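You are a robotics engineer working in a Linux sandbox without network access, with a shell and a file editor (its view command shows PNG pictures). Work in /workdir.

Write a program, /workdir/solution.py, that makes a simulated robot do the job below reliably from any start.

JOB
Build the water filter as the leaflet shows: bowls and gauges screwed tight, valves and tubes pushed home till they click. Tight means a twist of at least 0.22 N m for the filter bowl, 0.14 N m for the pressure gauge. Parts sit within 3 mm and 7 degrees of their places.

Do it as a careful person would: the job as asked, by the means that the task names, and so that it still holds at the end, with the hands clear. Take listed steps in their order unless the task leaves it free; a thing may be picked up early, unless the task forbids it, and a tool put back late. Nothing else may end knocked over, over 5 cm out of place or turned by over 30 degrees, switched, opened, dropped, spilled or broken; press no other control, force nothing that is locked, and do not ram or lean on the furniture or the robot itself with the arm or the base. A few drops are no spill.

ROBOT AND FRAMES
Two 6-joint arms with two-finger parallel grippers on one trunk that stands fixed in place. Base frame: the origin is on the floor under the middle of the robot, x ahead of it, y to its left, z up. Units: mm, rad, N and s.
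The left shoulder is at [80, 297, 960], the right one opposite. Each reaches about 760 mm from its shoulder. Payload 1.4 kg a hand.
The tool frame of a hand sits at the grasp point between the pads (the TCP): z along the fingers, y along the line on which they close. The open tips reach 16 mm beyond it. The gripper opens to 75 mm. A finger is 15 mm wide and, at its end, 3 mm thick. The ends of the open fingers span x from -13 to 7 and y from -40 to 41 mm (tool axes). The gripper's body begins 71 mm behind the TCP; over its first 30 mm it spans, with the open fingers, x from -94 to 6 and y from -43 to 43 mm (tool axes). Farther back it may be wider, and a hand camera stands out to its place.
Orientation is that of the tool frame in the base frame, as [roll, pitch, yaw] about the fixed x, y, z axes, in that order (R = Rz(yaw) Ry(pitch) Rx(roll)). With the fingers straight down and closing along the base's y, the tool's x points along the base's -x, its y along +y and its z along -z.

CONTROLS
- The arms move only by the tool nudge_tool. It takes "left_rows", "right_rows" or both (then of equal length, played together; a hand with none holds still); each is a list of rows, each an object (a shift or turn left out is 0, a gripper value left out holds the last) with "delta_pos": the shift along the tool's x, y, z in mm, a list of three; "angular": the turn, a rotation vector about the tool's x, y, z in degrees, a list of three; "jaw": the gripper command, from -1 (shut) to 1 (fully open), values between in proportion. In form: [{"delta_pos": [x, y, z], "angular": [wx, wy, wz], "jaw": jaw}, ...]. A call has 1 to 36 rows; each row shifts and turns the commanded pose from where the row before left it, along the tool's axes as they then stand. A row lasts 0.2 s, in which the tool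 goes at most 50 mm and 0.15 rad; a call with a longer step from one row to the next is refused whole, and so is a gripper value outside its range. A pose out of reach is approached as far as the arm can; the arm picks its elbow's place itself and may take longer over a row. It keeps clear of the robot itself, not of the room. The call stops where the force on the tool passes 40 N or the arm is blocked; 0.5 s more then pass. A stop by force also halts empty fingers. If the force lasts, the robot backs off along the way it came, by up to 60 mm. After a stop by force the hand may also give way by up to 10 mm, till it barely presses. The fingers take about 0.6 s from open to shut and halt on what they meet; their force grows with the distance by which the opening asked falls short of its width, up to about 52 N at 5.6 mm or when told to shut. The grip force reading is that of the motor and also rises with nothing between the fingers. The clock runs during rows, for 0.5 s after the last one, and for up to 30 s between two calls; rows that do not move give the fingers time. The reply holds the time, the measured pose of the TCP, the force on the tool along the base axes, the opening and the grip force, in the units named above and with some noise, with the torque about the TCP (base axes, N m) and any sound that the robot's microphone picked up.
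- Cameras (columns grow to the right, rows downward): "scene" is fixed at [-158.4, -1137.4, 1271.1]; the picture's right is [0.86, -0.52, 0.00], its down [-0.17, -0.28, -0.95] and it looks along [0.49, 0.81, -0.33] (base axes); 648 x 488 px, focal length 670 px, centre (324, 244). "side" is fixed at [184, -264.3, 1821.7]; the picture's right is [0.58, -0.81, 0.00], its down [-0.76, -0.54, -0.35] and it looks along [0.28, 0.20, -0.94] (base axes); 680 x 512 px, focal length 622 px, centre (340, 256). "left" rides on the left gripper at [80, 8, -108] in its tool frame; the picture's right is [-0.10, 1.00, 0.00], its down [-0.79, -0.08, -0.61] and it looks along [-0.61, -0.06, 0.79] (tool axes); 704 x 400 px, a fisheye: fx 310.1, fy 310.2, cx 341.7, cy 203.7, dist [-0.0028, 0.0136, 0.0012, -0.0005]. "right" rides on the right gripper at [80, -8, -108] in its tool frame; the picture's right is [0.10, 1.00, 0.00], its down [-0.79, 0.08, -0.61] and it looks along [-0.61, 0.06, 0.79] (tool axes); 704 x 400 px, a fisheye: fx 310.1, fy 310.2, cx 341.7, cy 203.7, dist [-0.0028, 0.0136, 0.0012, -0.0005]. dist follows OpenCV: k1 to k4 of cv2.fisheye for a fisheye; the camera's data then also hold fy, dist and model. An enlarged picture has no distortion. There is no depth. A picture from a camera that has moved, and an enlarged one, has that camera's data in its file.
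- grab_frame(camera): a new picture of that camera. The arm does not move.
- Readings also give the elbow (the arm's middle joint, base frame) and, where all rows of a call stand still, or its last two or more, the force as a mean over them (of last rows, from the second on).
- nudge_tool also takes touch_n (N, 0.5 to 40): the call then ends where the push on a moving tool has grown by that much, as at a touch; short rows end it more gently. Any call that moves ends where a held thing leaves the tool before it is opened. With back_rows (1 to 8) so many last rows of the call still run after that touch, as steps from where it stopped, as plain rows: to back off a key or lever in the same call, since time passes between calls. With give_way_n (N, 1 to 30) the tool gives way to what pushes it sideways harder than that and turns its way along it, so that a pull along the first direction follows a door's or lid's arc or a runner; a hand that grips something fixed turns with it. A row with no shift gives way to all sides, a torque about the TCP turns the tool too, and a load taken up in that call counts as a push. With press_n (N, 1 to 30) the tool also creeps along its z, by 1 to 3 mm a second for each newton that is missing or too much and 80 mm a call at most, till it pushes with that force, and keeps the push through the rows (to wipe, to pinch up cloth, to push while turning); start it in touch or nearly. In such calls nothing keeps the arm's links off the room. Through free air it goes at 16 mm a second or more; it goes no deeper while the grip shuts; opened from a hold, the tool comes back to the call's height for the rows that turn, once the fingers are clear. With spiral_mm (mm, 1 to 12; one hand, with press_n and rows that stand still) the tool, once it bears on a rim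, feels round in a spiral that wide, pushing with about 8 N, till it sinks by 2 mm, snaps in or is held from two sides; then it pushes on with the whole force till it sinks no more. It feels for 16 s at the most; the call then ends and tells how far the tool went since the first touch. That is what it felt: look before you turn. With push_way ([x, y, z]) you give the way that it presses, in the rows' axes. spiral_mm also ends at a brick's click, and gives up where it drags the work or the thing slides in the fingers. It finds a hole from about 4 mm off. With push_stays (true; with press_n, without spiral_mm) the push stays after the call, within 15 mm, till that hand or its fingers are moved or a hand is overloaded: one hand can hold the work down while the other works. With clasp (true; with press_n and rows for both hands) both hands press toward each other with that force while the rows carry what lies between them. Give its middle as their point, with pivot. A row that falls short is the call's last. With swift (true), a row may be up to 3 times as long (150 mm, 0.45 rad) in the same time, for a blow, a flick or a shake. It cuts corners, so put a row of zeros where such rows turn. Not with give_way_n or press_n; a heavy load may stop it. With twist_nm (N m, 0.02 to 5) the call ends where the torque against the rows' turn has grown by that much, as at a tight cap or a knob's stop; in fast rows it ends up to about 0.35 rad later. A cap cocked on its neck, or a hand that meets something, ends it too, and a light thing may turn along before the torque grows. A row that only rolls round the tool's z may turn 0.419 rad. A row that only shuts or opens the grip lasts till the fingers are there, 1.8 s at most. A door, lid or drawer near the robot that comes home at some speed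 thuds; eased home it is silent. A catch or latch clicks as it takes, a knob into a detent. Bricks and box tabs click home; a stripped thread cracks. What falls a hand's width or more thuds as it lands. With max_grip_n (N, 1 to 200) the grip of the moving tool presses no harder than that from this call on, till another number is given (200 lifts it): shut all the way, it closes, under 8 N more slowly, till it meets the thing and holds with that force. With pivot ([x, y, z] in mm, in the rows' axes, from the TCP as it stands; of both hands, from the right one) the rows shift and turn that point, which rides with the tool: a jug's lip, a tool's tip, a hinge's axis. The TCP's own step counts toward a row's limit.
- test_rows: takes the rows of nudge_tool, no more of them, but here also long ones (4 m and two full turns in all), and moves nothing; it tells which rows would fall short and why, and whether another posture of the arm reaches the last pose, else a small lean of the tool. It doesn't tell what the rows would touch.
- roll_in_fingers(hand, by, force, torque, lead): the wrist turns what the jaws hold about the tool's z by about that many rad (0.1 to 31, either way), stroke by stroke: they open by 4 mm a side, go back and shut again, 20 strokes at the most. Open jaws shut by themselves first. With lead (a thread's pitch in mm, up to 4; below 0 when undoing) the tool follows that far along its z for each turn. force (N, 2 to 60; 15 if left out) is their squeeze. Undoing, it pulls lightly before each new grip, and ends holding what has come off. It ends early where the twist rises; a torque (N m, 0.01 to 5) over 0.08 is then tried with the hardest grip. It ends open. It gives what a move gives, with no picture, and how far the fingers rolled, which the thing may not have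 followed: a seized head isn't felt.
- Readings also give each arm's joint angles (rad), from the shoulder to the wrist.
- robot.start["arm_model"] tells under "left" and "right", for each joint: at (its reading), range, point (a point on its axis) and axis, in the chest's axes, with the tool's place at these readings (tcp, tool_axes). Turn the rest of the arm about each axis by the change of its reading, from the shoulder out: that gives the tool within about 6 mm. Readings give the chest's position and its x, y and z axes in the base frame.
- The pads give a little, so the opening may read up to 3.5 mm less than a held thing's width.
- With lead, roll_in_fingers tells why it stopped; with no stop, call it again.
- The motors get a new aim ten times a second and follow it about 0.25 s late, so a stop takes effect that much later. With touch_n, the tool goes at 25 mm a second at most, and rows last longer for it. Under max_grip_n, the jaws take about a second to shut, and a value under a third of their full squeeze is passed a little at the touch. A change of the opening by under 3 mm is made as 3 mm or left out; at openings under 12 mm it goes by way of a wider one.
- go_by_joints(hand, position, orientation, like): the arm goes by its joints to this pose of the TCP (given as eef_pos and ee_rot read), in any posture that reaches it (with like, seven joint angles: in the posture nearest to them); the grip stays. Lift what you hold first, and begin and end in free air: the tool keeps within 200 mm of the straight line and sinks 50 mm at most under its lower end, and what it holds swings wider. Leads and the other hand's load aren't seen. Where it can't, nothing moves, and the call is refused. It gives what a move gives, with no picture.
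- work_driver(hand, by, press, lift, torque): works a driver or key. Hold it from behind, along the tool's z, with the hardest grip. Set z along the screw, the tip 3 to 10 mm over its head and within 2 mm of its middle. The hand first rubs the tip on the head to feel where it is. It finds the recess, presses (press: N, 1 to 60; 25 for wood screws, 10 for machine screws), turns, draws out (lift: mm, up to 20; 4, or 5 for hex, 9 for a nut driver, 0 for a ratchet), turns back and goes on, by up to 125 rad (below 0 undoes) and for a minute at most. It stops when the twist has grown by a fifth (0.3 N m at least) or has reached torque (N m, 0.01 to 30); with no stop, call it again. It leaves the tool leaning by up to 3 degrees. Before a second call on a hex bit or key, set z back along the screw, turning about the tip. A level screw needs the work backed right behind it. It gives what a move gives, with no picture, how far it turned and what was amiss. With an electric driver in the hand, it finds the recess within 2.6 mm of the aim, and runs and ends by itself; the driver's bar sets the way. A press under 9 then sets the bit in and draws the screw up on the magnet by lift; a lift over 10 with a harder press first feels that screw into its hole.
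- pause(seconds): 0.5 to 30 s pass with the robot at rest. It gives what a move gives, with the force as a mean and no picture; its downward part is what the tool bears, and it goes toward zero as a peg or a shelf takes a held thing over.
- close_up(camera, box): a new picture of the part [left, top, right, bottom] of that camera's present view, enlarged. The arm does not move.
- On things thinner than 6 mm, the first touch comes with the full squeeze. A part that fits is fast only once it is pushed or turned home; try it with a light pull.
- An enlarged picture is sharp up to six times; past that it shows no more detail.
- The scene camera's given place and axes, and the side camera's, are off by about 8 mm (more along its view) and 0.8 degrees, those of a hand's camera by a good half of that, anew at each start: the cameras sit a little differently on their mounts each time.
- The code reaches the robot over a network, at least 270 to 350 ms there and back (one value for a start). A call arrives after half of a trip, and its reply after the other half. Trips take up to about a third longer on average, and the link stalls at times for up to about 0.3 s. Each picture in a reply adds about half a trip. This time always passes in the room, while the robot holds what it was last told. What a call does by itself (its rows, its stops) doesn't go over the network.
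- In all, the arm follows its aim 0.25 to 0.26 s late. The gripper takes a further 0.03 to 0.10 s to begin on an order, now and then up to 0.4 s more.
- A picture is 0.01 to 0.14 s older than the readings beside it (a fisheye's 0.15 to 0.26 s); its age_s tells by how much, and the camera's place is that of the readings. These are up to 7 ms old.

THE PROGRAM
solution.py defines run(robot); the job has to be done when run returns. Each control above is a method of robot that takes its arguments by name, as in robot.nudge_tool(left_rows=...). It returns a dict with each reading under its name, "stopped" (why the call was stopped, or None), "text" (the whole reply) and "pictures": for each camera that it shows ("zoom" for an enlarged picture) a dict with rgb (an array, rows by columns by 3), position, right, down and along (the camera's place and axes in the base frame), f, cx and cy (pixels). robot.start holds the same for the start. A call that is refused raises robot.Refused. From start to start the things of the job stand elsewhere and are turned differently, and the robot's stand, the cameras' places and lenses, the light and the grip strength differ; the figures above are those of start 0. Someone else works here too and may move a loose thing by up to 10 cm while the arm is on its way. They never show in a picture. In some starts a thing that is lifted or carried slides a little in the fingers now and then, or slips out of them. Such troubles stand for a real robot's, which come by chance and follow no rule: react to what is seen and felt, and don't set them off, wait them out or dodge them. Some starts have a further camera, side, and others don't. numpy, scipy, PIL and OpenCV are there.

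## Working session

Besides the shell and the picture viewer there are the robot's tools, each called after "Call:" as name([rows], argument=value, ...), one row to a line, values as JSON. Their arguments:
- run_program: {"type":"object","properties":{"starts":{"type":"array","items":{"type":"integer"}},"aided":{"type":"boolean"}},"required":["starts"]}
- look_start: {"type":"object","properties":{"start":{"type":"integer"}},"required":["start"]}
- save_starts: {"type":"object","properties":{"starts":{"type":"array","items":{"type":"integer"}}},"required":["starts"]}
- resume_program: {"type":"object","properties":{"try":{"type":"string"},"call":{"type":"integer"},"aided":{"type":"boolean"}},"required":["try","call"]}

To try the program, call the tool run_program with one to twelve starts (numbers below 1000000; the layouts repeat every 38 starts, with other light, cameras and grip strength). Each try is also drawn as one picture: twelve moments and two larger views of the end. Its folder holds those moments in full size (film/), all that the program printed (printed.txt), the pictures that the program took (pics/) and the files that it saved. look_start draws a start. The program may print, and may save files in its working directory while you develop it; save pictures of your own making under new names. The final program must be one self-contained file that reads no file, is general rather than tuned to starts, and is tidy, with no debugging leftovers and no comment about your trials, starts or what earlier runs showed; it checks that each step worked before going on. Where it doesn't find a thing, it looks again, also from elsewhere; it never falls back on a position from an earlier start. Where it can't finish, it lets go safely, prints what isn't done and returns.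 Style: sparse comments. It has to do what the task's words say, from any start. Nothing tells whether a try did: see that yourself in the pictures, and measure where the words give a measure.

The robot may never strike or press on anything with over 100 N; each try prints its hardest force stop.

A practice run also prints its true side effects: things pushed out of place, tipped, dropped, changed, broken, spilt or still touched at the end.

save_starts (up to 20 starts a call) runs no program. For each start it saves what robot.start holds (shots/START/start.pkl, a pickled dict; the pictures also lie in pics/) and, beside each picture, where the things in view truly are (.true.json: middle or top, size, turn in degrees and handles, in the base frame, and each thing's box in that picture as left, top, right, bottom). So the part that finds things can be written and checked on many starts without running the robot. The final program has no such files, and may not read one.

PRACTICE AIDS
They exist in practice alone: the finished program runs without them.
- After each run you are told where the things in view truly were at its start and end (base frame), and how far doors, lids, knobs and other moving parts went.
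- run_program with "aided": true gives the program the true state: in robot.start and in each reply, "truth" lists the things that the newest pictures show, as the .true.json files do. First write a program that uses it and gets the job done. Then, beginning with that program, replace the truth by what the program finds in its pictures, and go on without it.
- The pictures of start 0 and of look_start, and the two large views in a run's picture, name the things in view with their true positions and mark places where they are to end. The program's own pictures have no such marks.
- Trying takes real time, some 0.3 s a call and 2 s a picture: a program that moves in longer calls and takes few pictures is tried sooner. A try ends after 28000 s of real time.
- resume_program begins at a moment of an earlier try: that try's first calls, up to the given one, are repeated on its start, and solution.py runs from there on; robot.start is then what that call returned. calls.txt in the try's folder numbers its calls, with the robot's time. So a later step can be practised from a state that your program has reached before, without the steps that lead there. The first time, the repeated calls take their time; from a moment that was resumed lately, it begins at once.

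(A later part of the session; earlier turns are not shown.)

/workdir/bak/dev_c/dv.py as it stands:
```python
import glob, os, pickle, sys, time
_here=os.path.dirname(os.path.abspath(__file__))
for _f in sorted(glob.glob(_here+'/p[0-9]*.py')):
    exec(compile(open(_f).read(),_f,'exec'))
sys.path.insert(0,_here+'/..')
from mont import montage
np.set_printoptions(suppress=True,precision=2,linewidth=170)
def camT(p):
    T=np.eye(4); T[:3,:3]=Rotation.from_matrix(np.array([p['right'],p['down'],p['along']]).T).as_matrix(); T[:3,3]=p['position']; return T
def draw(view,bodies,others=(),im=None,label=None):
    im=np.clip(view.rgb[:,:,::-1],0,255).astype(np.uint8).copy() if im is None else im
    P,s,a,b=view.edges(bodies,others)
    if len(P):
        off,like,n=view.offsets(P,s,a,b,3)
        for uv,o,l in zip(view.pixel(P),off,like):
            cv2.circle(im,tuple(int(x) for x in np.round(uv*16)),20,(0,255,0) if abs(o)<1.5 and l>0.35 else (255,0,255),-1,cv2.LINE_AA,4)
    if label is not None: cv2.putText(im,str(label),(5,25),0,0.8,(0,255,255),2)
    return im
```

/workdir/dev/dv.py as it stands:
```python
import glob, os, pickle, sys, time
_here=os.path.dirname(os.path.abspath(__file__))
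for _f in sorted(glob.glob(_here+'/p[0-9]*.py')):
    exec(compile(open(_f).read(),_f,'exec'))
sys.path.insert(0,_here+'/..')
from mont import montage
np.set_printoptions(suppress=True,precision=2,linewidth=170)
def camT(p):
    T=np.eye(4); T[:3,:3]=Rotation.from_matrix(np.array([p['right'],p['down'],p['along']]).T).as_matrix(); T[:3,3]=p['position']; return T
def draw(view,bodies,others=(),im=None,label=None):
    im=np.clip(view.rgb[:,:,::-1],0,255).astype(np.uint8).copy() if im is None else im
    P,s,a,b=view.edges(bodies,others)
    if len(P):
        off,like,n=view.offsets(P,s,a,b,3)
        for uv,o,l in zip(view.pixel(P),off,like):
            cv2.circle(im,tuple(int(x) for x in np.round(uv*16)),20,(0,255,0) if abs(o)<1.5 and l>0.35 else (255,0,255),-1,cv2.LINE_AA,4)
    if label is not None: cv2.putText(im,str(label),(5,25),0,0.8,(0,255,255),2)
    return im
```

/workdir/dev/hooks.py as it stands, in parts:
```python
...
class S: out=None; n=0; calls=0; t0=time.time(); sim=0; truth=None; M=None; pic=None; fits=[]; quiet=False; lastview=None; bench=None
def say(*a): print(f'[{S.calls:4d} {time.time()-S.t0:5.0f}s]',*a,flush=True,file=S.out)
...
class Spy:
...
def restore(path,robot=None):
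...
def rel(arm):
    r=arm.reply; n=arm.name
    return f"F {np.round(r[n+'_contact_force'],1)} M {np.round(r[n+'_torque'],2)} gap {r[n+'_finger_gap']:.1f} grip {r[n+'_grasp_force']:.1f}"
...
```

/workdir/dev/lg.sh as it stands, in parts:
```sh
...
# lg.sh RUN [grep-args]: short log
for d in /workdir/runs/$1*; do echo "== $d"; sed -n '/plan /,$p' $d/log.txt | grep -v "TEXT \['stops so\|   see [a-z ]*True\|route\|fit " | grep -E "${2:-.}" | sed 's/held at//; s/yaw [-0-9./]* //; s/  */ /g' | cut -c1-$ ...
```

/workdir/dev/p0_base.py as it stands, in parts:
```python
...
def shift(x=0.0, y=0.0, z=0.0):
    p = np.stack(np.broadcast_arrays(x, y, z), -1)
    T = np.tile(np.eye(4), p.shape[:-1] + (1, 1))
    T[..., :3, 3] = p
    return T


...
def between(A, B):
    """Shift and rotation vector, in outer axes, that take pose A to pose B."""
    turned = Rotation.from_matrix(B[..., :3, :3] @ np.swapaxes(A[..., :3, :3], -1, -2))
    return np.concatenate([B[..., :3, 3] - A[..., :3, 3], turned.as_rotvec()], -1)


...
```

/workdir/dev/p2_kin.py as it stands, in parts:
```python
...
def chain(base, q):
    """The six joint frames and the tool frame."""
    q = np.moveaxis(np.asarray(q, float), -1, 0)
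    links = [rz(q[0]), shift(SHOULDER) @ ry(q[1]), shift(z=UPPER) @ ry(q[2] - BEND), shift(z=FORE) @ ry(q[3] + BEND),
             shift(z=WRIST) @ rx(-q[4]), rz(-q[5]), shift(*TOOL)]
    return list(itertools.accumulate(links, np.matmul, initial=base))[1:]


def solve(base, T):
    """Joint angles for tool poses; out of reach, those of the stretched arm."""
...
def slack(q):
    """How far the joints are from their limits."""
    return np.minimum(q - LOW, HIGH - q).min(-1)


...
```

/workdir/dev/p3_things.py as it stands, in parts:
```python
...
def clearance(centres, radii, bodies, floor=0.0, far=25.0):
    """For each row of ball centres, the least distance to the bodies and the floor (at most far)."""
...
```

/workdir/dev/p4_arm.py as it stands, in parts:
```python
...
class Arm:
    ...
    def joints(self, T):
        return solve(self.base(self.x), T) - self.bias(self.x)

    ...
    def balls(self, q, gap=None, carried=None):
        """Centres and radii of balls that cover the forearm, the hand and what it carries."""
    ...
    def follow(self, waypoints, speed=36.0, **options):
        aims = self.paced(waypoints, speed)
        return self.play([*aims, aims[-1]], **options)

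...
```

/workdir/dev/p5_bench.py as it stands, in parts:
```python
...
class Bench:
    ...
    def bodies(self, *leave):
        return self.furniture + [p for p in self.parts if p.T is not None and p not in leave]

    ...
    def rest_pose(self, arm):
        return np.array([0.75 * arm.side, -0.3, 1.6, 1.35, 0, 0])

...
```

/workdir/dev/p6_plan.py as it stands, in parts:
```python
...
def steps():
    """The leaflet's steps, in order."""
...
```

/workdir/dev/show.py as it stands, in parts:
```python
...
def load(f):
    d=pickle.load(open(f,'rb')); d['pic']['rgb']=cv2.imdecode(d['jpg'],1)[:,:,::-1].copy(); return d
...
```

View /tmp/m.png

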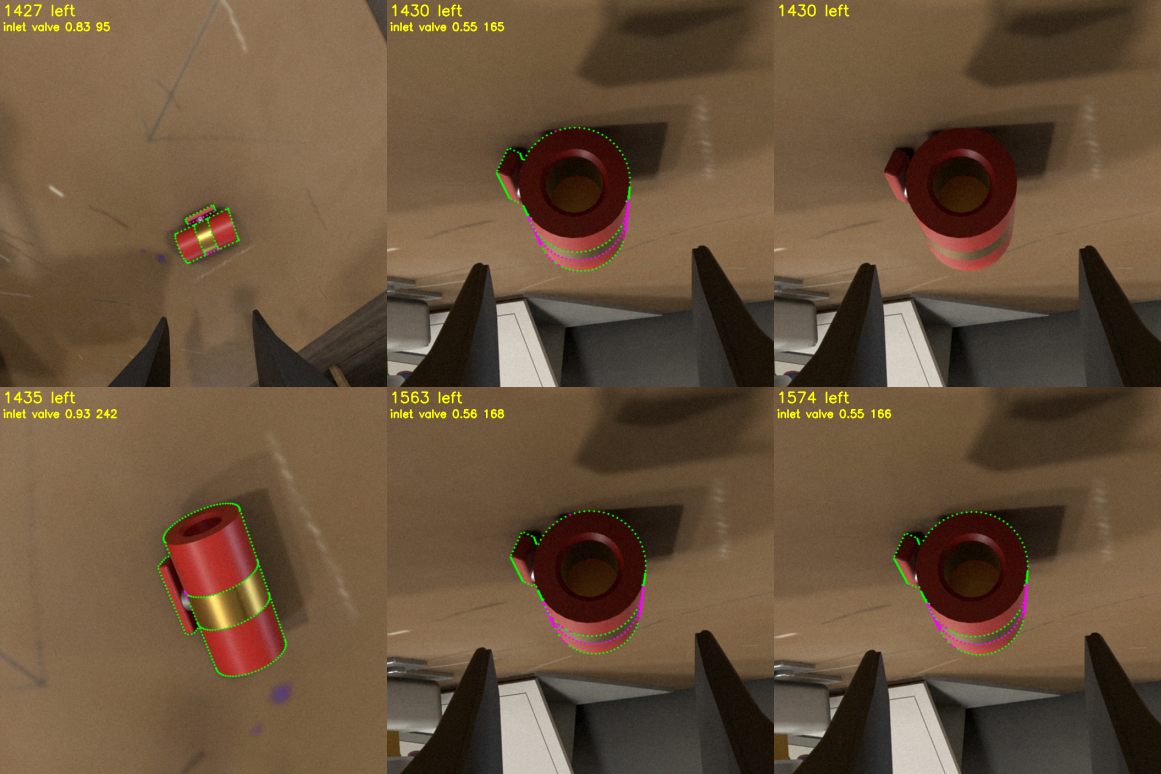

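```bash
cd /workdir; s(){ awk -F'[][ ]+' -v a=$2 -v b=$3 '$2>=a && $2<=b' runs/$1/log.txt | grep -v "route\|grip F\|see [a-z ]*True" | sed 's/held at//; s/yaw [-0-9./]* //; s/see_held \(0\...\)[0-9]*/seen \1/; s/ F \[.*//; s/  */ /g; s/ [0-9]*s\]/]/' | cut -c1-110; }; s 042_start38 305 452;  echo; s 042_start38 660 781; echo; s 042_start43 1700 1797
```

```text
[ 311] seen 0.77 [-93.1 255.5 27.2] lean [ 0.8 -0.6] err [ 1.6 1.1 -0.3] tilt 1.0/0
[ 311] seen 0.77 [-93. 255.5 27.3] lean [ 0.7 -0.7] err [ 1.5 1. -0.2] tilt 0.9/0
[ 314] seen 0.81 [ 11.6 -78. 81.3] lean [-0.6 -0. ] err [ 0.1 1. -0.2] tilt 0.6/0
[ 314] seen 0.79 [ 11.6 -78. 81.3] lean [-0.7 0. ] err [ 0. 1. -0.2] tilt 0.7/0
[ 319] seen 0.84 [ 9.6 -82.1 70.4] lean [-0.8 0.4] err [-0. 0.2 -0.1] tilt 0.9/0
[ 324] hover 5 calls tol 1.5 left [-1.3 0.4 -0.8] el 1.07
[ 326] seen 0.85 [ 8.7 -80.7 72.7] lean [-0.8 0.4] err [ 0.1 0.6 -0.8] tilt 0.9/0
[ 327] seen 0.82 [ 8.7 -80.6 72.8] lean [-0.8 0.4] err [ 0.1 0.7 -0.7] tilt 0.9/0
[ 337] hover 10 calls tol 0.8 left [-0.9 0.3 -2.3] el 1.07
[ 338] lower to 6.1 got [-1. -0.5 10.9]
[ 341] seen 0.82 [ 9.1 -81.3 62.3] lean [-0.4 -0. ] err [-0.2 0.7 -1.2] tilt 0.4/1
[ 345] seen 0.82 [ 8.1 -82.5 69. ] lean [-0.4 -0.4] err [-0.2 0.2 -0.5] tilt 0.5/1
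[ 350] seen 0.78 [ 9.3 -80.6 73.9] lean [-0.5 -0.1] err [-0. 0.3 -0.6] tilt 0.5/1
[ 353] seen 0.80 [ 10.2 -79.9 74.2] lean [-0.5 -0.2] err [-0.2 -0. -0.3] tilt 0.6/1
[ 360] hover 7 calls tol 1.5 left [-0.5 0.1 0.7] el 1.03
[ 362] seen 0.83 [ 9. -81.5 73.3] lean [-0.5 -0.2] err [ 0.7 0.4 -1.2] tilt 0.5/1
[ 369] hover 7 calls tol 1.5 left [ 1. -0.5 1.2] el 1.03
[ 371] seen 0.82 [ 10.3 -81.8 73.6] lean [-0.6 -0.1] err [-0.1 1.2 0.1] tilt 0.6/1
[ 376] hover 5 calls tol 0.8 left [-0.6 -0. 0.5] el 1.03
[ 377] lower to 6.1 got [ 0.4 -0.1 10.9]
[ 380] seen 0.83 [ 10.7 -81.6 63.6] lean [ 0.4 -0.8] err [-0. 0.8 -0.9] tilt 0.9/2
[ 386] seen 0.82 [ 8.9 -79. 71.2] lean [ 0.5 -1.1] err [ 0.2 0.2 -0.3] tilt 1.2/2
[ 396] hover 10 calls tol 0.8 left [-0.6 0. -0.6] el 0.97
[ 397] lower to 6.1 got [ 0.8 -1.4 14.4]
[ 400] seen 0.81 [ 13.9 -83.7 66.3] lean [ 0. -1.] err [-0.1 0.6 -0.2] tilt 1.0/2
[ 405] seen 0.81 [ 9.2 -80. 70.4] lean [-0.1 -0.2] err [ 0.1 0.9 -0.1] tilt 0.2/1
[ 411] hover 6 calls tol 0.8 left [0.4 0.3 0.3] el 1.05
[ 412] lower to 6.1 got [ 2.2 -3.2 14.8]
[ 415] seen 0.80 [ 10.3 -82.6 64.3] lean [-0.1 -0.1] err [ 0.2 0.4 -1.2] tilt 0.1/1
[ 419] seen 0.79 [ 9.9 -82.6 84. ] lean [-0.2 -0. ] err [-0.3 0.4 -0.5] tilt 0.2/0
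[ 419] seen 0.8 [ 9.9 -82.6 84. ] lean [-0.2 -0. ] err [-0.3 0.4 -0.5] tilt 0.2/0
[ 422] seen 0.78 [ 8.5 -80.6 71.4] lean [-0.2 0. ] err [ 0.3 0.4 -0.1] tilt 0.2/1
[ 423] seen 0.84 [ 8.5 -80.6 71.4] lean [-0.2 0. ] err [ 0.3 0.4 -0.1] tilt 0.2/1
[ 432] hover 9 calls tol 0.8 left [ 0.5 0.2 -0.5] el 1.04
[ 433] lower to 6.1 got [ 0.9 0.2 11.3]
[ 436] seen 0.84 [ 10.3 -80.7 63.3] lean [ 1.2 -0.5] err [ 0.2 0.9 -0.2] tilt 1.3/3
[ 440] seen 0.79 [ 9.7 -80.6 70.2] lean [ 1.2 -0.4] err [-0.4 0.1 -0.3] tilt 1.2/3
[ 448] hover 8 calls tol 0.8 left [-0.1 0.1 1.3] el 1.02
[ 449] lower to 6.1 got [-0. 0.8 9.3]
[ 452] seen 0.84 [ 7.9 -79.8 57. ] lean [ 1.6 -1.2] err [0.1 0.3 0.5] tilt 1.9/4
[ 452] entered polishing cartridge 140 calls

[ 663] hover 8 calls tol 1.2 left [-0.2 -0.6 0.1] el 1.59
[ 667] seen 0.81 [-147.8 253.9 57. ] lean [ 3.4 57.2] err [-0. 2.3 -1.2] tilt 91.1/91
[ 667] seen 0.80 [-147.8 253.9 57.1] lean [ 3.4 57.2] err [-0. 2.3 -1.3] tilt 91.2/91
[ 671] seen 0.58 [ 4.3 -0.3 149.6] lean [1.7 0.5] err [ 3.2 0.3 -0.9] tilt 1.7/1
[ 671] seen 0.59 [ 4.3 -0.3 149.6] lean [1.6 0.5] err [ 3.1 0.3 -0.9] tilt 1.7/1
[ 677] seen 0.60 [ 8.3 -2.6 142.2] lean [0. 0.3] err [ 3.4 -0.2 0.7] tilt 0.3/1
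[ 682] seen 0.63 [ 9.2 -1.6 144.5] lean [-0.1 0.6] err [ 3.1 0. -0. ] tilt 0.6/2
[ 686] seen 0.69 [ 9. -0.2 145.2] lean [-0.1 0.6] err [2.9 0.4 0.7] tilt 0.6/2
[ 689] seen 0.77 [10.5 -2.3 56.4] lean [-0.2 0.4] err [ 2.3 0.1 -0.1] tilt 0.4/2
[ 695] hover 6 calls tol 1.5 left [-0.7 -0.2 -0.9] el 1.30
[ 697] seen 0.77 [ 8.4 -0.4 55.8] lean [0.2 0.3] err [ 1.7 -0.1 0.3] tilt 0.3/1
[ 707] hover 10 calls tol 0.8 left [ 1.3 1.3 -0.8] el 1.29
[ 708] lower to 6.7 got [ 2.1 0.6 11.4]
[ 711] seen 0.79 [11.1 -1.1 48.8] lean [ 0.6 -0.4] err [ 1.8 -0.5 -0.7] tilt 0.7/1
[ 716] seen 0.75 [ 9.6 -0.5 53.5] lean [ 1. -0.9] err [ 1.8 -0.5 -0. ] tilt 1.3/1
[ 726] hover 10 calls tol 0.8 left [-1.3 -0.1 0.1] el 1.24
[ 727] lower to 6.7 got [ 0.2 -1.4 10.9]
[ 730] seen 0.73 [ 9.9 -2.4 47.8] lean [ 1.7 -1.3] err [1.8 0.2 0.3] tilt 2.1/1
[ 736] seen 0.73 [11.8 -1.5 56.8] lean [-0.9 0.2] err [ 1.7 -0.3 0.3] tilt 1.0/3
[ 739] seen 0.77 [ 9.6 0.8 56.7] lean [-0.7 -0. ] err [ 1.8 -0.2 0.2] tilt 0.7/3
[ 745] hover 6 calls tol 0.8 left [0.3 0.4 0.7] el 1.30
[ 746] lower to 6.7 got [0. 2.6 9.3]
[ 749] seen 0.8 [11.7 -1.4 50. ] lean [-0.3 -0.9] err [ 2.3 0.5 -0.6] tilt 1.0/2
[ 753] seen 0.76 [11. -1.3 56.8] lean [-0.5 -0.8] err [ 1.5 -0.2 0.3] tilt 0.9/2
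[ 757] hover 4 calls tol 0.8 left [-0.5 0.4 0.4] el 1.29
[ 758] lower to 6.7 got [ 1.4 -1.7 12.8]
[ 761] seen 0.75 [ 8.7 -2.1 49.3] lean [ 0.2 -1.3] err [ 1. -0.5 -0.2] tilt 1.3/2
[ 765] seen 0.62 [ 7.6 -1.4 145.6] lean [-0.8 -0.2] err [2.7 0.4 0.1] tilt 0.8/2
[ 765] seen 0.63 [ 7.6 -1.4 145.6] lean [-0.8 -0.2] err [2.7 0.3 0.1] tilt 0.9/2
[ 766] seen 0.60 [ 7.8 -2.1 145.8] lean [-1. -0.1] err [ 2.7 -0.2 0.3] tilt 1.0/2
[ 770] seen 0.76 [10.4 -1.6 59.4] lean [0.2 0.2] err [ 1.6 -0.4 -0.1] tilt 0.3/1
[ 777] hover 7 calls tol 0.8 left [ 0.5 -0.3 0.3] el 1.26
[ 778] lower to 6.7 got [-0.9 -0.5 8.8]
[ 781] seen 0.77 [ 8.4 -0.1 44.9] lean [ 1. -0.] err [ 1.5 -0.1 0.4] tilt 1.0/0
[ 781] entered bowl 113 calls

[1700] TEXT ['stops so far: 2'] {'stops so far': 2}
[1701] TEXT ['stops so far: 2'] {'stops so far': 2}
[1702] TEXT ['stops so far: 2'] {'stops so far': 2}
[1703] TEXT ['stops so far: 2'] {'stops so far': 2}
[1704] TEXT ['stops so far: 2'] {'stops so far': 2}
[1706] seen 0.97 [ -15.6 -366.3 29. ] lean [0.8 0. ] err [ 2.9 -0.3 0.5] tilt 0.8/1
[1707] TEXT ['stops so far: 2'] {'stops so far': 2}
[1709] seen 0.89 [ -32.9 -150.1 112.3] lean [-0.1 -0.1] err [ 3.1 -0.1 -1.2] tilt 0.1/0
[1709] seen 0.89 [ -32.8 -150.1 112.2] lean [-0.1 -0.1] err [ 3.1 -0.1 -1.3] tilt 0.1/0
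[1710] TEXT ['stops so far: 2'] {'stops so far': 2}
[1712] seen 0.98 [ -31.2 -148.5 88.7] lean [-0.3 -0.4] err [ 2.6 0.2 -0.8] tilt 0.5/0
[1713] TEXT ['stops so far: 2'] {'stops so far': 2}
[1714] TEXT ['stops so far: 2'] {'stops so far': 2}
[1715] TEXT ['stops so far: 2'] {'stops so far': 2}
[1716] TEXT ['stops so far: 2'] {'stops so far': 2}
[1716] hover 4 calls tol 0.8 left [ 0.1 0.3 -0.9] el 1.00
[1717] TEXT ['stops so far: 2'] {'stops so far': 2}
[1717] lower to 9.0 got [-0.8 -0.5 16.3]
[1718] TEXT ['stops so far: 2'] {'stops so far': 2}
[1720] seen 0.95 [ -32.7 -148.3 81. ] lean [0.9 0.1] err [ 1.9 -0.2 -0.5] tilt 0.9/2
[1721] TEXT ['stops so far: 2'] {'stops so far': 2}
[1723] seen 0.95 [ -33.3 -148.5 87.1] lean [1. 0.2] err [ 2.4 -0.4 -0.4] tilt 1.1/2
[1724] TEXT ['stops so far: 2'] {'stops so far': 2}
[1725] TEXT ['stops so far: 2'] {'stops so far': 2}
[1725] hover 2 calls tol 0.8 left [-0.5 -0.3 0.2] el 0.94
[1726] TEXT ['stops so far: 2'] {'stops so far': 2}
[1726] lower to 9.0 got [-1.3 -0.6 15.7]
[1727] TEXT ['stops so far: 2'] {'stops so far': 2}
[1729] seen 0.95 [ -33.2 -148.6 80.6] lean [2.2 0.6] err [ 2.3 -0.2 -0.9] tilt 2.3/4
[1730] TEXT ['stops so far: 2'] {'stops so far': 2}
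[1731] TEXT ['stops so far: 2'] {'stops so far': 2}
[1733] seen 0.95 [ -32.3 -148.7 86.4] lean [0.2 0. ] err [ 2.9 0.3 -1.1] tilt 0.2/2
[1734] TEXT ['stops so far: 2'] {'stops so far': 2}
[1735] TEXT ['stops so far: 2'] {'stops so far': 2}
[1736] TEXT ['stops so far: 2'] {'stops so far': 2}
[1737] TEXT ['stops so far: 2'] {'stops so far': 2}
[1738] TEXT ['stops so far: 2'] {'stops so far': 2}
[1739] TEXT ['stops so far: 2'] {'stops so far': 2}
[1740] TEXT ['stops so far: 2'] {'stops so far': 2}
[1741] TEXT ['stops so far: 2'] {'stops so far': 2}
[1742] TEXT ['stops so far: 2'] {'stops so far': 2}
[1742] hover 9 calls tol 0.8 left [-0.1 -0.5 -0.7] el 0.99
[1743] TEXT ['stops so far: 2'] {'stops so far': 2}
[1743] lower to 9.0 got [-2.1 -1.1 17.1]
[1744] TEXT ['stops so far: 2'] {'stops so far': 2}
[1746] see_held 1.0 [ -33. -149.1 80.7] lean [0.2 0.2] err [ 3.1 0. -0.8] tilt 0.3/2
[1747] TEXT ['stops so far: 2'] {'stops so far': 2}
[1749] see_held 1.0 [ -34.1 -149.9 88.2] lean [0.3 0.5] err [ 3.1 0.4 -1.3] tilt 0.6/2
[1750] TEXT ['stops so far: 2'] {'stops so far': 2}
[1751] TEXT ['stops so far: 2'] {'stops so far': 2}
[1752] TEXT ['stops so far: 2'] {'stops so far': 2}
[1753] TEXT ['stops so far: 2'] {'stops so far': 2}
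[1753] hover 4 calls tol 0.8 left [-0.3 -0.4 0.4] el 0.97
[1754] TEXT ['stops so far: 2'] {'stops so far': 2}
[1754] lower to 9.0 got [ 0.2 0. 16. ]
[1755] TEXT ['stops so far: 2'] {'stops so far': 2}
[1757] see_held 1.0 [ -33.1 -148.8 80.8] lean [1.5 0.8] err [ 2.8 -0.3 -0.7] tilt 1.7/4
[1758] TEXT ['stops so far: 2'] {'stops so far': 2}
[1759] TEXT ['stops so far: 2'] {'stops so far': 2}
[1761] seen 0.78 [ -35. -149.2 106.3] lean [1.4 0.6] err [ 1.9 -0.8 -1.2] tilt 1.5/3
[1761] seen 0.77 [ -34.5 -149.1 106.9] lean [-0.1 0.5] err [ 1.4 -0.8 -0.6] tilt 0.5/3
[1762] TEXT ['stops so far: 2'] {'stops so far': 2}
[1764] seen 0.93 [ -31.7 -147.5 84.3] lean [-0.1 -0.2] err [ 2.3 -0.6 -0.2] tilt 0.2/2
[1765] TEXT ['stops so far: 2'] {'stops so far': 2}
[1766] TEXT ['stops so far: 2'] {'stops so far': 2}
[1767] TEXT ['stops so far: 2'] {'stops so far': 2}
[1768] TEXT ['stops so far: 2'] {'stops so far': 2}
[1769] TEXT ['stops so far: 2'] {'stops so far': 2}
[1769] hover 5 calls tol 0.8 left [-0.6 -0.4 0.2] el 1.04
[1770] TEXT ['stops so far: 2'] {'stops so far': 2}
[1770] lower to 9.0 got [ 1.8 1.1 16.1]
[1771] TEXT ['stops so far: 2'] {'stops so far': 2}
[1773] seen 0.97 [ -29.5 -146.4 79.9] lean [ 0.2 -0.1] err [ 1.7 0.6 -0.6] tilt 0.2/2
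[1774] TEXT ['stops so far: 2'] {'stops so far': 2}
[1775] TEXT ['stops so far: 2'] {'stops so far': 2}
[1776] seen 0.98 [ -30.5 -147.1 87.9] lean [0.2 0.1] err [ 2.6 -0.1 -0.6] tilt 0.2/2
[1777] TEXT ['stops so far: 2'] {'stops so far': 2}
[1778] TEXT ['stops so far: 2'] {'stops so far': 2}
[1779] TEXT ['stops so far: 2'] {'stops so far': 2}
[1780] TEXT ['stops so far: 2'] {'stops so far': 2}
[1781] TEXT ['stops so far: 2'] {'stops so far': 2}
[1782] TEXT ['stops so far: 2'] {'stops so far': 2}
[1783] TEXT ['stops so far: 2'] {'stops so far': 2}
[1783] hover 7 calls tol 0.8 left [-0.1 0.3 1.2] el 1.01
[1784] TEXT ['stops so far: 2'] {'stops so far': 2}
[1784] lower to 9.0 got [-0.5 -0.3 16. ]
[1785] TEXT ['stops so far: 2'] {'stops so far': 2}
[1787] seen 0.95 [ -31.9 -148.6 81.9] lean [1.2 0.4] err [ 2.8 -0.3 -0.6] tilt 1.2/4
[1788] TEXT ['stops so far: 2'] {'stops so far': 2}
[1790] seen 0.97 [ -32.7 -149.4 86.5] lean [1.4 0.6] err [ 2.2 -0.1 -1. ] tilt 1.5/4
[1791] TEXT ['stops so far: 2'] {'stops so far': 2}
[1792] TEXT ['stops so far: 2'] {'stops so far': 2}
[1793] TEXT ['stops so far: 2'] {'stops so far': 2}
[1793] hover 3 calls tol 0.8 left [-0.1 -0.2 0.7] el 0.94
[1794] TEXT ['stops so far: 2'] {'stops so far': 2}
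[1794] lower to 9.0 got [-0.4 -0.3 8.1]
[1795] TEXT ['stops so far: 2'] {'stops so far': 2}
[1797] see_held 1.0 [ -30. -147.8 70.2] lean [2.3 0.9] err [ 1.5 -0.2 -0.3] tilt 2.5/5
[1797] entered outlet tube 90 calls
```

```bash
cd /workdir; grep -l "spiral\|press_n" runs/*/solution.py dev/*.py bak/*/*.py 2>/dev/null; grep -h "spiral\|press_n" runs/*/solution.py bak/*/*.py | sort | uniq | head; grep -il "spiral\|first touch" runs/*/log.txt runs/*/printed.txt 2>/dev/null | head; grep -h "wiggle\|circle\|stir" bak/*/p*.py | sort | uniq | head -5
```

```text
runs/018_start38/solution.py
runs/019_start38/solution.py
bak/dev_a/p4_arm.py
            arm.press(10,spiral_mm=4); b.look_held(arm); say(held(arm))
        arm.press(10,spiral_mm=4); b.look_held(arm); say(held(arm))
        stopped = self.play([self.command] * rows, press_n=force, push_way=(-self.T[2, :3]).tolist(), **options)
runs/019_start38/log.txt
```

```bash
cd /workdir; cut -c1-260 runs/019_start38/log.txt | grep -v "fit \|settle" | tail -22; cat runs/019_start38/solution.py | tail -25 | cut -c1-200
```

```text
[ 252   217s]    see_held True held at [11.4 -1.1 67.8] lean [-0.3 -0.1] err [ 0.3 -0.1 -1.7] yaw -164/104.0 tilt 0.3/0
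[ 258   224s]    see_held True held at [11.5 -0.9 68.9] lean [-0.3  0.1] err [-0.7  0.1 -0.6] yaw 166/104.0 tilt 0.3/0
[ 267   234s]    see_held True held at [ 9.7  0.7 68.9] lean [ 0.1 -0.3] err [-0.2  0.5 -1.6] yaw -67/104.0 tilt 0.3/1
[ 268   235s]    STOP nudge_tool stopped in row 3 (left hand): the force on the tool changed by as much as was asked; the commanded pose now lies on the row's line, as far along as the tool got
[ 268   235s] held at [ 6.   3.5 62.1] lean [ 0.8 -0.8] err [-1.4  1.  -2.4] yaw -43/104.0 tilt 1.1/1 F [ 9.9 -6.6 -1.2] M [0.01 0.07 0.  ] gap 33.1 grip 49.4
[ 269   254s]    press (10,) {'spiral_mm': 4} went [  2.1  -1.  -16.4  -0.   -0.3  -0.2] F [-2.8 -1.3 11.3] M [0.14 0.26 0.16] gap 33.1 grip 50.0 | 
[ 271   257s] held at [ 9.4  1.8 46. ] lean [ 0.3 -0.7] err [ 0.6  2.3 -4.5] yaw -64/103.0 tilt 0.7/1
[ 272   261s]    press (25, 10) {} went [-0.4  1.2 -4.5  0.9 -0.5  0.2] F [-14.9   5.4  23.9] M [0.09 0.53 0.04] gap 33.1 grip 49.6 | 
[ 274   263s] held at [10.5  2.8 41.9] lean [-0.3 -1.5] err [ 1.2  2.7 -8.6] yaw -103/103.0 tilt 1.5/1
[ 278   267s] TRUE [ 8.  0. 92.] yaw 104.0 tilt 0
[ 278   268s] plan polishing cartridge left 11 0 20
[ 278   268s]    route 3 0.3s
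[ 281   272s]    see polishing cartridge True (array([-90.2, 254.5,  43.6]), 'err [0.8 1.5 1.6] yaw -146/-152.0 tilt 0.2/0')
[ 283   274s]    see polishing cartridge True (array([-90.8, 254.5,  43.3]), 'err [0.2 1.5 1.3] yaw -162/-152.0 tilt 0.5/0')
[ 292   281s]    grip F [ 1.8  0.7 -0.7] M [-0.08 -0.05  0.  ] gap 33.9 grip 51.8
[ 294   284s]    see_held True held at [-94.7 255.8  24.7] lean [ 1.  -0.5] err [ 1.   1.4 -0.8] yaw -28/-152.0 tilt 1.1/1
[ 294   284s]    route 3 0.2s
[ 301   298s]    see_held True held at [ 13.2 -81.1  64.7] lean [-0.8  0.2] err [ 0.6  0.  -1.8] yaw 164/143.0 tilt 0.9/1
[ 307   305s]    see_held True held at [ 11.9 -82.3  69.2] lean [0.  0.6] err [ 0.9  0.1 -2.3] yaw 88/143.0 tilt 0.6/1
[ 316   316s]    see_held True held at [ 14.9 -81.7  70.7] lean [-0.5  1. ] err [ 0.5  0.1 -1.8] yaw 118/143.0 tilt 1.1/1
[ 323   324s]    see_held True held at [ 13.5 -80.3  68.1] lean [0.  0.1] err [ 0.5 -0.2 -2.4] yaw 74/143.0 tilt 0.1/0
[ 327   329s]    see_held True held at [ 13.  -81.3  69.2] lean [-0.1  0.1] err [ 1.  -0.3 -2.3] yaw 134/143.0 tilt 0.1/0
import sys
sys.path.insert(0,'/workdir/dev')
from hooks import *
def run(robot):
    b=resume(robot,'/workdir/runs/018_start38/state0184.pkl'); S.quiet=True
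    try:
      for seat,off in zip(seats()[3:6],(0,2,3.5)):
        part=min([p for p in b.parts if p.kind is seat.kind and not p.fitted],key=lambda p:norm(p.centre-seat.T[:3,3]))
        c,arm,g,take,put,rest=Planner(b,part).plan(seat); say('plan',part.kind.name,arm.name,g,take,put)
        b.take(arm,part,g,take)
        goal=shift(off)@seat.T@rz(HEADINGS[put]-HEADINGS[take])
        b.see_held(arm,b.look_held(arm),[2,1,2],[2,4,2])
        b.travel(arm,arm.joints(shift(z=seat.lift)@goal@inv(arm.load[1])))
        b.align(arm,shift(z=seat.entry+4)@goal); save(b)
        arm.line(shift(z=-4)@goal@inv(arm.load[1]),2.0,touch_n=4,free=False); say(held(arm),rel(arm))
        arm.press(10,spiral_mm=4); b.look_held(arm); say(held(arm))
        arm.press(25,10); b.look_held(arm); say(held(arm))
        b.let_go(arm)
        part.T=seat.T; part.fitted=True
        arm.look(corners(part.centre,70)); say(truth_of(b,arm,part)); save(b)
    finally: flush()
```

```bash
cd /workdir; for s in 38 39 42 43; do echo "-- $s"; grep -E "twist|check (bowl|gauge)|STOP.*held|grip F" runs/042_start$s/log.txt | sed 's/\[ *[0-9]* *[0-9]*s\]//' | awk '/twist/{printf "%s(%s) ", $2, $(NF); next} /grip F/{next} {print substr($0,1,14)}'; done;  awk -F'[][ ]+' '$2>=1015 && $2<=1046' runs/042_start38/log.txt | cut -c1-150
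```

```text
-- 38
0.15(25.3) 0.14(25.3) 0.11(24.3) 0.15(25.3) 0.12(25.2) 0.11(26.1) 0.15(24.0) 0.13(25.1) 0.16(24.4) 0.13(24.1) 0.14(25.1) 0.47(25.0) 0.59(24.1)  check bowl Tr
0.15(25.6) 0.24(24.1) 0.14(25.1) 0.18(25.5) 0.14(24.4) 0.13(24.1) 0.13(25.2) 0.18(25.1) 0.12(24.7) 0.16(25.6) 0.53(23.9) 0.39(24.4) 0.39(23.8) 0.41(28.8)  check bowl Tr
0.12(25.2) 0.17(24.8) 0.11(24.8) 0.14(25.1) 0.15(24.1) 0.12(25.3) 0.10(25.1) 0.10(25.3) 0.17(24.4) 0.10(24.9) 0.16(24.8) 0.52(25.6)     STOP nudge
-- 39
0.18(29.9) 0.17(29.3) 0.13(28.9) 0.14(29.1) 0.08(30.4) 0.17(29.3) 0.13(29.7) 0.12(28.7) 0.07(28.3) 0.14(30.3) 0.13(29.3) 0.75(25.6) 0.53(27.9)  check bowl Tr
0.19(28.7) 0.17(30.2) 0.16(29.8) 0.16(29.1) 0.14(23.4) 0.14(29.3) 0.12(29.8) 0.18(29.9) 0.14(28.4) 0.11(23.0) 0.94(30.4) 0.67(26.4)  check bowl Tr
0.11(29.2) 0.12(29.5) 0.13(29.3) 0.17(29.2) 0.16(29.1) 0.15(22.7) 0.14(29.1) 0.15(29.8) 0.16(23.2) 0.12(29.1) 0.14(24.0) 0.14(29.6) 0.14(29.3) 0.30(25.9) 0.22(27.2) 0.47(30.0) 0.44(29.2)  check bowl Tr
0.13(15.8) 0.13(16.9) 0.09(17.2) 0.14(16.9) 0.16(16.4) 0.11(16.9) -- 42
0.13(25.2) 0.14(24.4) 0.14(24.9) 0.13(24.2) 0.16(25.1) 0.11(24.3) 0.14(24.3) 0.13(24.3) 0.11(24.4) 0.12(24.1) 0.16(24.5) 0.47(24.3) 0.51(29.7)  check bowl Tr
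0.14(24.6) 0.15(25.4) 0.16(24.6) 0.17(24.6) 0.15(25.6) 0.11(24.9) 0.15(24.1) 0.11(23.8) 0.12(25.3) 0.13(24.1) 0.13(23.8) 0.63(24.3) 0.74(25.3)  check bowl Tr
0.16(24.2) 0.17(24.9) 0.16(24.2) 0.15(25.0) 0.15(25.1) 0.17(24.5) 0.15(25.1) 0.20(25.4) 0.13(24.0) 0.20(24.9) 0.15(24.6) 0.52(24.6) 0.56(30.2)  check bowl Tr
0.15(19.9) 0.12(17.1) 0.13(16.6) 0.13(17.3) 0.16(16.8) 0.13(18.0) 0.13(18.0) 0.14(18.0) 0.12(18.2) 0.14(19.3) 0.09(16.8) 0.12(17.3) 0.11(16.1) 0.12(17.5) 0.11(17.9) 0.10(17.5) 0.15(17.9) 0.13(17.0) 0.14(17.1) 0.08(16.7) 0.09(17.9) 0.15(16.4) 0.11(17.5) 0.09(17.8) 0.15(17.4) 0.10(17.0) 0.29(19.2) 0.40(20.8)  check gauge T
-- 43
0.12(25.4) 0.15(24.5) 0.13(25.4) 0.14(25.7) 0.11(23.7) 0.10(25.4) 0.09(25.5) 0.12(23.9) 0.17(24.9) 0.18(26.2) 0.14(25.5) 0.73(24.2) 0.75(25.9)  check bowl Tr
0.19(25.3) 0.17(25.1) 0.18(26.2) 0.16(24.7) 0.15(24.5) 0.14(25.6) 0.18(25.0) 0.12(24.8) 0.15(24.3) 0.09(25.2) 0.65(25.9) 0.56(26.2)  check bowl Tr
0.18(25.7) 0.16(25.7) 0.17(26.3) 0.17(26.5) 0.12(26.0) 0.17(26.2) 0.13(25.2) 0.14(26.6) 0.14(25.5) 0.16(25.5) 0.21(25.7) 0.67(25.3) 0.75(25.0)  check bowl Tr
0.14(15.8) 0.14(16.4) 0.11(16.1) 0.14(15.6) 0.11(15.7) 0.11(15.7) 0.09(16.0) 0.06(16.0) 0.07(15.7) 0.13(16.2) 0.13(16.2) 0.10(16.5) 0.10(15.6) 0.12(15.5) 0.16(17.1) 0.14(16.5) 0.08(16.1) 0.13(15.9) 0.10(15.9) 0.13(15.9) 0.07(15.9) 0.15(15.7) 0.12(16.4) 0.12(16.4) 0.09(15.6) 0.10(16.8) 0.25(16.3) 0.10(16.1) 0.13(15.7) 0.21(16.5) 0.12(16.1) 0.05(19.6) 0.12(17.7) 0.11(21.0) 0.12(19.1) 0.04(20.7) 0.12(20.6) 0.24(19.5) 0.10(22.7) 0.13(23.5) 0.22(25.7) 0.50(24.7) 0.23(26.5) 0.51(25.7)  check gauge T
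0.14(16.2) 0.11(16.9) 0.11(15.8) 0.10(16.5) 0.10(16.2) 0.10(15.9) 0.12(16.1) 0.11(15.8) 0.13(16.2) 0.14(16.5) 0.13(16.9) 0.09(15.6) 0.12(16.2) 0.12(15.9) 0.11(16.6) 0.13(16.9) 0.11(15.9) 0.12(16.2) 0.08(16.3) 0.11(15.6) 0.42(16.9) 0.45(17.8)  check gauge T
[1016  1701s]    grip F [-6.7 -1.   0.8] M [-0.08 -0.15 -0.12] gap 33.3 grip 24.8
[1017  1707s]    twist 0.10 F [-5.5 -4.7  1.3] M [-0.25  0.16  0.07] gap 33.0 grip 24.9
[1022  1716s]    grip F [-8.6 -1.2  0.3] M [-0.07 -0.06 -0.07] gap 33.0 grip 24.8
[1023  1722s]    twist 0.16 F [-5.2 -4.5  1.3] M [-0.33  0.23  0.13] gap 33.0 grip 24.8
[1028  1732s]    grip F [-6.8 -1.  -0.4] M [-0.05 -0.14 -0.09] gap 33.1 grip 25.2
[1029  1738s]    twist 0.52 F [-2.9 -4.5  3. ] M [-0.16  0.15  0.49] gap 33.1 grip 25.6
[1039  1752s]    hover 7 calls tol 2.0 left [-0.2 -0.3  3.3] el 1.04
[1041  1755s]    grip F [-9.7 -2.2  0.5] M [ 0.07 -0.13  0.01] gap 32.6 grip 25.4
[1042  1761s]    STOP nudge_tool stopped in row 18 (right hand): the held thing left the tool; the commanded pose is now the measured one
[1042  1761s]    TEXT ['stopped in row 18 (right hand): the held thing left the tool; the commanded pose is now the measured one'] {}
[1042  1761s] TROUBLE Trouble the hand met something while turning the bowl
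[1044  1766s] plan bowl at [  8. -80.  99.] c2.8 right h64 t30 15>0 seat 0.5s
[1046  1769s]    see bowl False 
```

```bash
cd /workdir/dev; cat > t1.py <<'E'
from hooks import *
import sys
b=restore('/workdir/runs/042_start39/state0981.pkl')
part=next(p for p in b.parts if p.kind is GAUGE and p.T[2,3]>20)
def best(ok):
    run=0;bst=(0,0)
    for i,o in enumerate(ok):
        run=run+1 if o else 0
        bst=max(bst,(run,i))
    return bst
hs=np.arange(-180,181,2.5)
for side in (0,1):
 seat=b.steps[3][side]; T=shift(z=2)@seat.T; arm=b.arms[side]
 for lev,short,gap in [(25,4,55),(25,10,55),(25,10,51),(28,10,51)]:
  for need in (4,7,10):
   out=[]
   for Mx,My in [(565,85),(565,35),(565,-15),(565,-115),(515,-115),(515,85)]:
    arm.x[:]=0; arm.x[:2]=540-Mx,-My; r=[]
    for t in range(-50,71,5):
        tools=T@shift(z=lev)@aim(hs*DEG,t*DEG)@shift(z=-short); q=arm.joints(tools)
        m=np.minimum(slack(q),q[:,2]-0.6); c=clearance(*arm.balls(q,gap),b.bodies(part)+[WALL],-4,25)
        n,i=best((m>0.12)&(c>need)); r.append((n,t,hs[i]))
    n,t,h=max(r); out.append(f'{(n-1)*2.5:3.0f} t{t:3d} h{h:4.0f}')
   print(side,lev,short,gap,'need',need,' | '.join(out))
E
OMP_NUM_THREADS=1 python3 t1.py
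```

```text
0 25 4 55 need 4  40 t 65 h -20 |  40 t 65 h -20 |  40 t 65 h -20 |  40 t 65 h -20 |  52 t 50 h -48 |  50 t 50 h -48
0 25 4 55 need 7  35 t 65 h -22 |  35 t 65 h -22 |  35 t 65 h -22 |  35 t 65 h -22 |  48 t 50 h -52 |  45 t 50 h -52
0 25 4 55 need 10  25 t 50 h -58 |  28 t 50 h -58 |  28 t 50 h -58 |  25 t 50 h -58 |  42 t 50 h -58 |  40 t 50 h -58
0 25 10 55 need 4  48 t 50 h -35 |  50 t 50 h -35 |  50 t 50 h -35 |  50 t 50 h -35 |  65 t 50 h -35 |  60 t 50 h -35
0 25 10 55 need 7  40 t 65 h -18 |  42 t 50 h -42 |  42 t 50 h -42 |  42 t 50 h -42 |  58 t 50 h -42 |  52 t 50 h -42
0 25 10 55 need 10  38 t 65 h -20 |  38 t 65 h -20 |  38 t 65 h -20 |  38 t 65 h -20 |  52 t 50 h -48 |  48 t 50 h -48
0 25 10 51 need 4  50 t 50 h -32 |  52 t 50 h -32 |  52 t 50 h -32 |  52 t 50 h -32 |  68 t 50 h -32 |  62 t 50 h -32
0 25 10 51 need 7  42 t 50 h -40 |  45 t 50 h -40 |  45 t 50 h -40 |  45 t 50 h -40 |  60 t 50 h -40 |  55 t 50 h -40
0 25 10 51 need 10  38 t 65 h -20 |  38 t 65 h -20 |  38 t 65 h -20 |  38 t 65 h -20 |  52 t 50 h -48 |  48 t 50 h -48
0 28 10 51 need 4  60 t 55 h -22 |  62 t 55 h -22 |  65 t 55 h -22 |  65 t 55 h -22 |  78 t 55 h -22 |  70 t 55 h -22
0 28 10 51 need 7  45 t 50 h -38 |  48 t 50 h -38 |  48 t 50 h -38 |  45 t 50 h -38 |  62 t 50 h -38 |  58 t 50 h -38
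0 28 10 51 need 10  40 t 65 h -18 |  42 t 50 h -42 |  42 t 50 h -42 |  40 t 65 h -18 |  58 t 50 h -42 |  52 t 50 h -42
1 25 4 55 need 4  70 t 65 h  90 |  68 t 65 h  88 |  68 t 65 h  88 |  58 t 65 h  78 |  68 t 65 h  88 |  80 t 65 h 100
1 25 4 55 need 7  68 t 65 h  90 |  65 t 65 h  88 |  65 t 65 h  88 |  55 t 65 h  78 |  65 t 65 h  88 |  78 t 65 h 100
1 25 4 55 need 10  52 t 60 h  88 |  52 t 60 h  88 |  50 t 60 h  85 |  45 t 60 h  80 |  55 t 60 h  90 |  65 t 60 h 100
1 25 10 55 need 4  75 t 65 h  90 |  72 t 65 h  88 |  70 t 65 h  85 |  62 t 65 h  78 |  70 t 65 h  85 |  85 t 65 h 100
1 25 10 55 need 7  72 t 65 h  90 |  70 t 65 h  88 |  68 t 65 h  85 |  60 t 65 h  78 |  68 t 65 h  85 |  82 t 65 h 100
1 25 10 55 need 10  70 t 65 h  90 |  68 t 65 h  88 |  65 t 65 h  85 |  58 t 65 h  78 |  65 t 65 h  85 |  80 t 65 h 100
1 25 10 51 need 4  78 t 65 h  90 |  75 t 65 h  88 |  72 t 65 h  85 |  65 t 65 h  78 |  72 t 65 h  85 |  88 t 65 h 100
1 25 10 51 need 7  72 t 65 h  90 |  70 t 65 h  88 |  68 t 65 h  85 |  60 t 65 h  78 |  68 t 65 h  85 |  82 t 65 h 100
1 25 10 51 need 10  70 t 65 h  90 |  68 t 65 h  88 |  65 t 65 h  85 |  58 t 65 h  78 |  65 t 65 h  85 |  80 t 65 h 100
1 28 10 51 need 4  80 t 65 h  90 |  78 t 65 h  88 |  75 t 65 h  85 |  68 t 65 h  78 |  75 t 65 h  85 |  90 t 65 h 100
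1 28 10 51 need 7  75 t 65 h  90 |  72 t 65 h  88 |  70 t 65 h  85 |  62 t 65 h  78 |  70 t 65 h  85 |  85 t 65 h 100
1 28 10 51 need 10  72 t 65 h  90 |  70 t 65 h  88 |  68 t 65 h  85 |  60 t 65 h  78 |  68 t 65 h  85 |  82 t 65 h 100
```

```bash
cd /workdir; cat > solution.py <<'E'
import sys
sys.path.insert(0,'/workdir/dev')
from hooks import *
def run(robot):
    spy=Spy(robot); b=Job(spy); L,R=b.arms; S.quiet=True
    d=pickle.load(open('/workdir/runs/042_start42/rec/1084.pkl','rb')); say(d['q'],d['tool'][:3,3])
    def test(arm,q):
        st=between(np.eye(4),inv(chain(arm.nominal,arm.command)[-1])@chain(arm.nominal,q)[-1])
        r=robot.test_rows(**{arm.name+'_rows':[{'delta_pos':st[:3].tolist(),'angular':(st[3:]/DEG).tolist()}]}); return r
    L.follow([b.rest_pose(L)])
    T=chain(R.nominal,d['q'])[-1]; say(T.round(2))
    R.follow([[0.3,-0.3,1.6,1.35,0,0],solve(R.nominal,shift(z=120)@T)]); say(R.q,chain(R.nominal,R.q)[-1][:3,3])
    for dx,dy,dz in [(0,0,10),(0,0,-12),(0,0,-30),(0,0,-60),(20,0,-12),(40,0,-12),(60,0,-12),(0,-60,-12),(0,-150,-12)]:
        r=test(R,solve(R.nominal,shift(dx,dy,dz)@T)); say(dx,dy,dz,{k:v for k,v in r.items() if k!='pictures'})
    for dz in (20,0,-12,-25):
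        R.follow([solve(R.nominal,shift(z=dz)@T)],10); say(dz,R.q,chain(R.nominal,R.q)[-1][:3,3],rel(R),R.reply['right_joint angles'],R.reply['right_elbow'])
    robot.grab_frame(camera='scene')
E
```

```text
(no output)
```

Call:
run_program(starts=[42], aided=true)

```text
start 42: the program ran to its end; ended at 21 s after 16 calls; force stops 0; side effects: none; picture: runs/044_start42/film.png
truly, at the start (base frame, mm): bowl gasket middle [365.0, -27.0, 755.0], turned -90.0 degrees; sediment cartridge middle [496.0, 327.0, 782.0], turned -36.0 degrees; bowl gasket middle [365.0, -115.0, 755.0], turned -90.0 degrees; carbon cartridge middle [438.0, 226.0, 782.0], turned 125.0 degrees; bowl gasket middle [365.0, -203.0, 755.0], turned -90.0 degrees; polishing cartridge middle [572.0, 187.0, 782.0], turned -152.0 degrees; filter bowl middle [303.0, -347.0, 767.0], turned 29.0 degrees; filter bowl middle [706.0, -436.0, 767.0], turned -85.0 degrees; filter bowl middle [547.0, -388.0, 767.0], turned 15.0 degrees; pressure gauge middle [479.0, 121.0, 757.0], turned 8.0 degrees; inlet valve middle [354.0, 76.0, 751.0], turned -114.0 degrees; inlet tube middle [442.0, -480.0, 781.0], turned -90.0 degrees; pressure gauge middle [307.0, 192.0, 757.0], turned -63.0 degrees; outlet valve middle [431.0, -313.0, 751.0], turned 22.0 degrees; outlet tube middle [498.0, -480.0, 781.0], turned -90.0 degrees
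truly, at the end (base frame, mm): bowl gasket middle [365.0, -27.0, 755.0], turned -90.0 degrees; sediment cartridge middle [496.0, 327.0, 782.0], turned -36.0 degrees; bowl gasket middle [365.0, -115.0, 755.0], turned -90.0 degrees; carbon cartridge middle [438.0, 226.0, 782.0], turned 125.0 degrees; bowl gasket middle [365.0, -203.0, 755.0], turned -90.0 degrees; polishing cartridge middle [572.0, 187.0, 782.0], turned -152.0 degrees; filter bowl middle [303.0, -347.0, 767.0], turned 29.0 degrees; filter bowl middle [706.0, -436.0, 767.0], turned -85.0 degrees; filter bowl middle [547.0, -388.0, 767.0], turned 15.0 degrees; pressure gauge middle [479.0, 121.0, 757.0], turned 8.0 degrees; inlet valve middle [354.0, 76.0, 751.0], turned -114.0 degrees; inlet tube middle [442.0, -480.0, 781.0], turned -90.0 degrees; pressure gauge middle [307.0, 192.0, 757.0], turned -63.0 degrees; outlet valve middle [431.0, -313.0, 751.0], turned 22.0 degrees; outlet tube middle [498.0, -480.0, 781.0], turned -90.0 degrees
```

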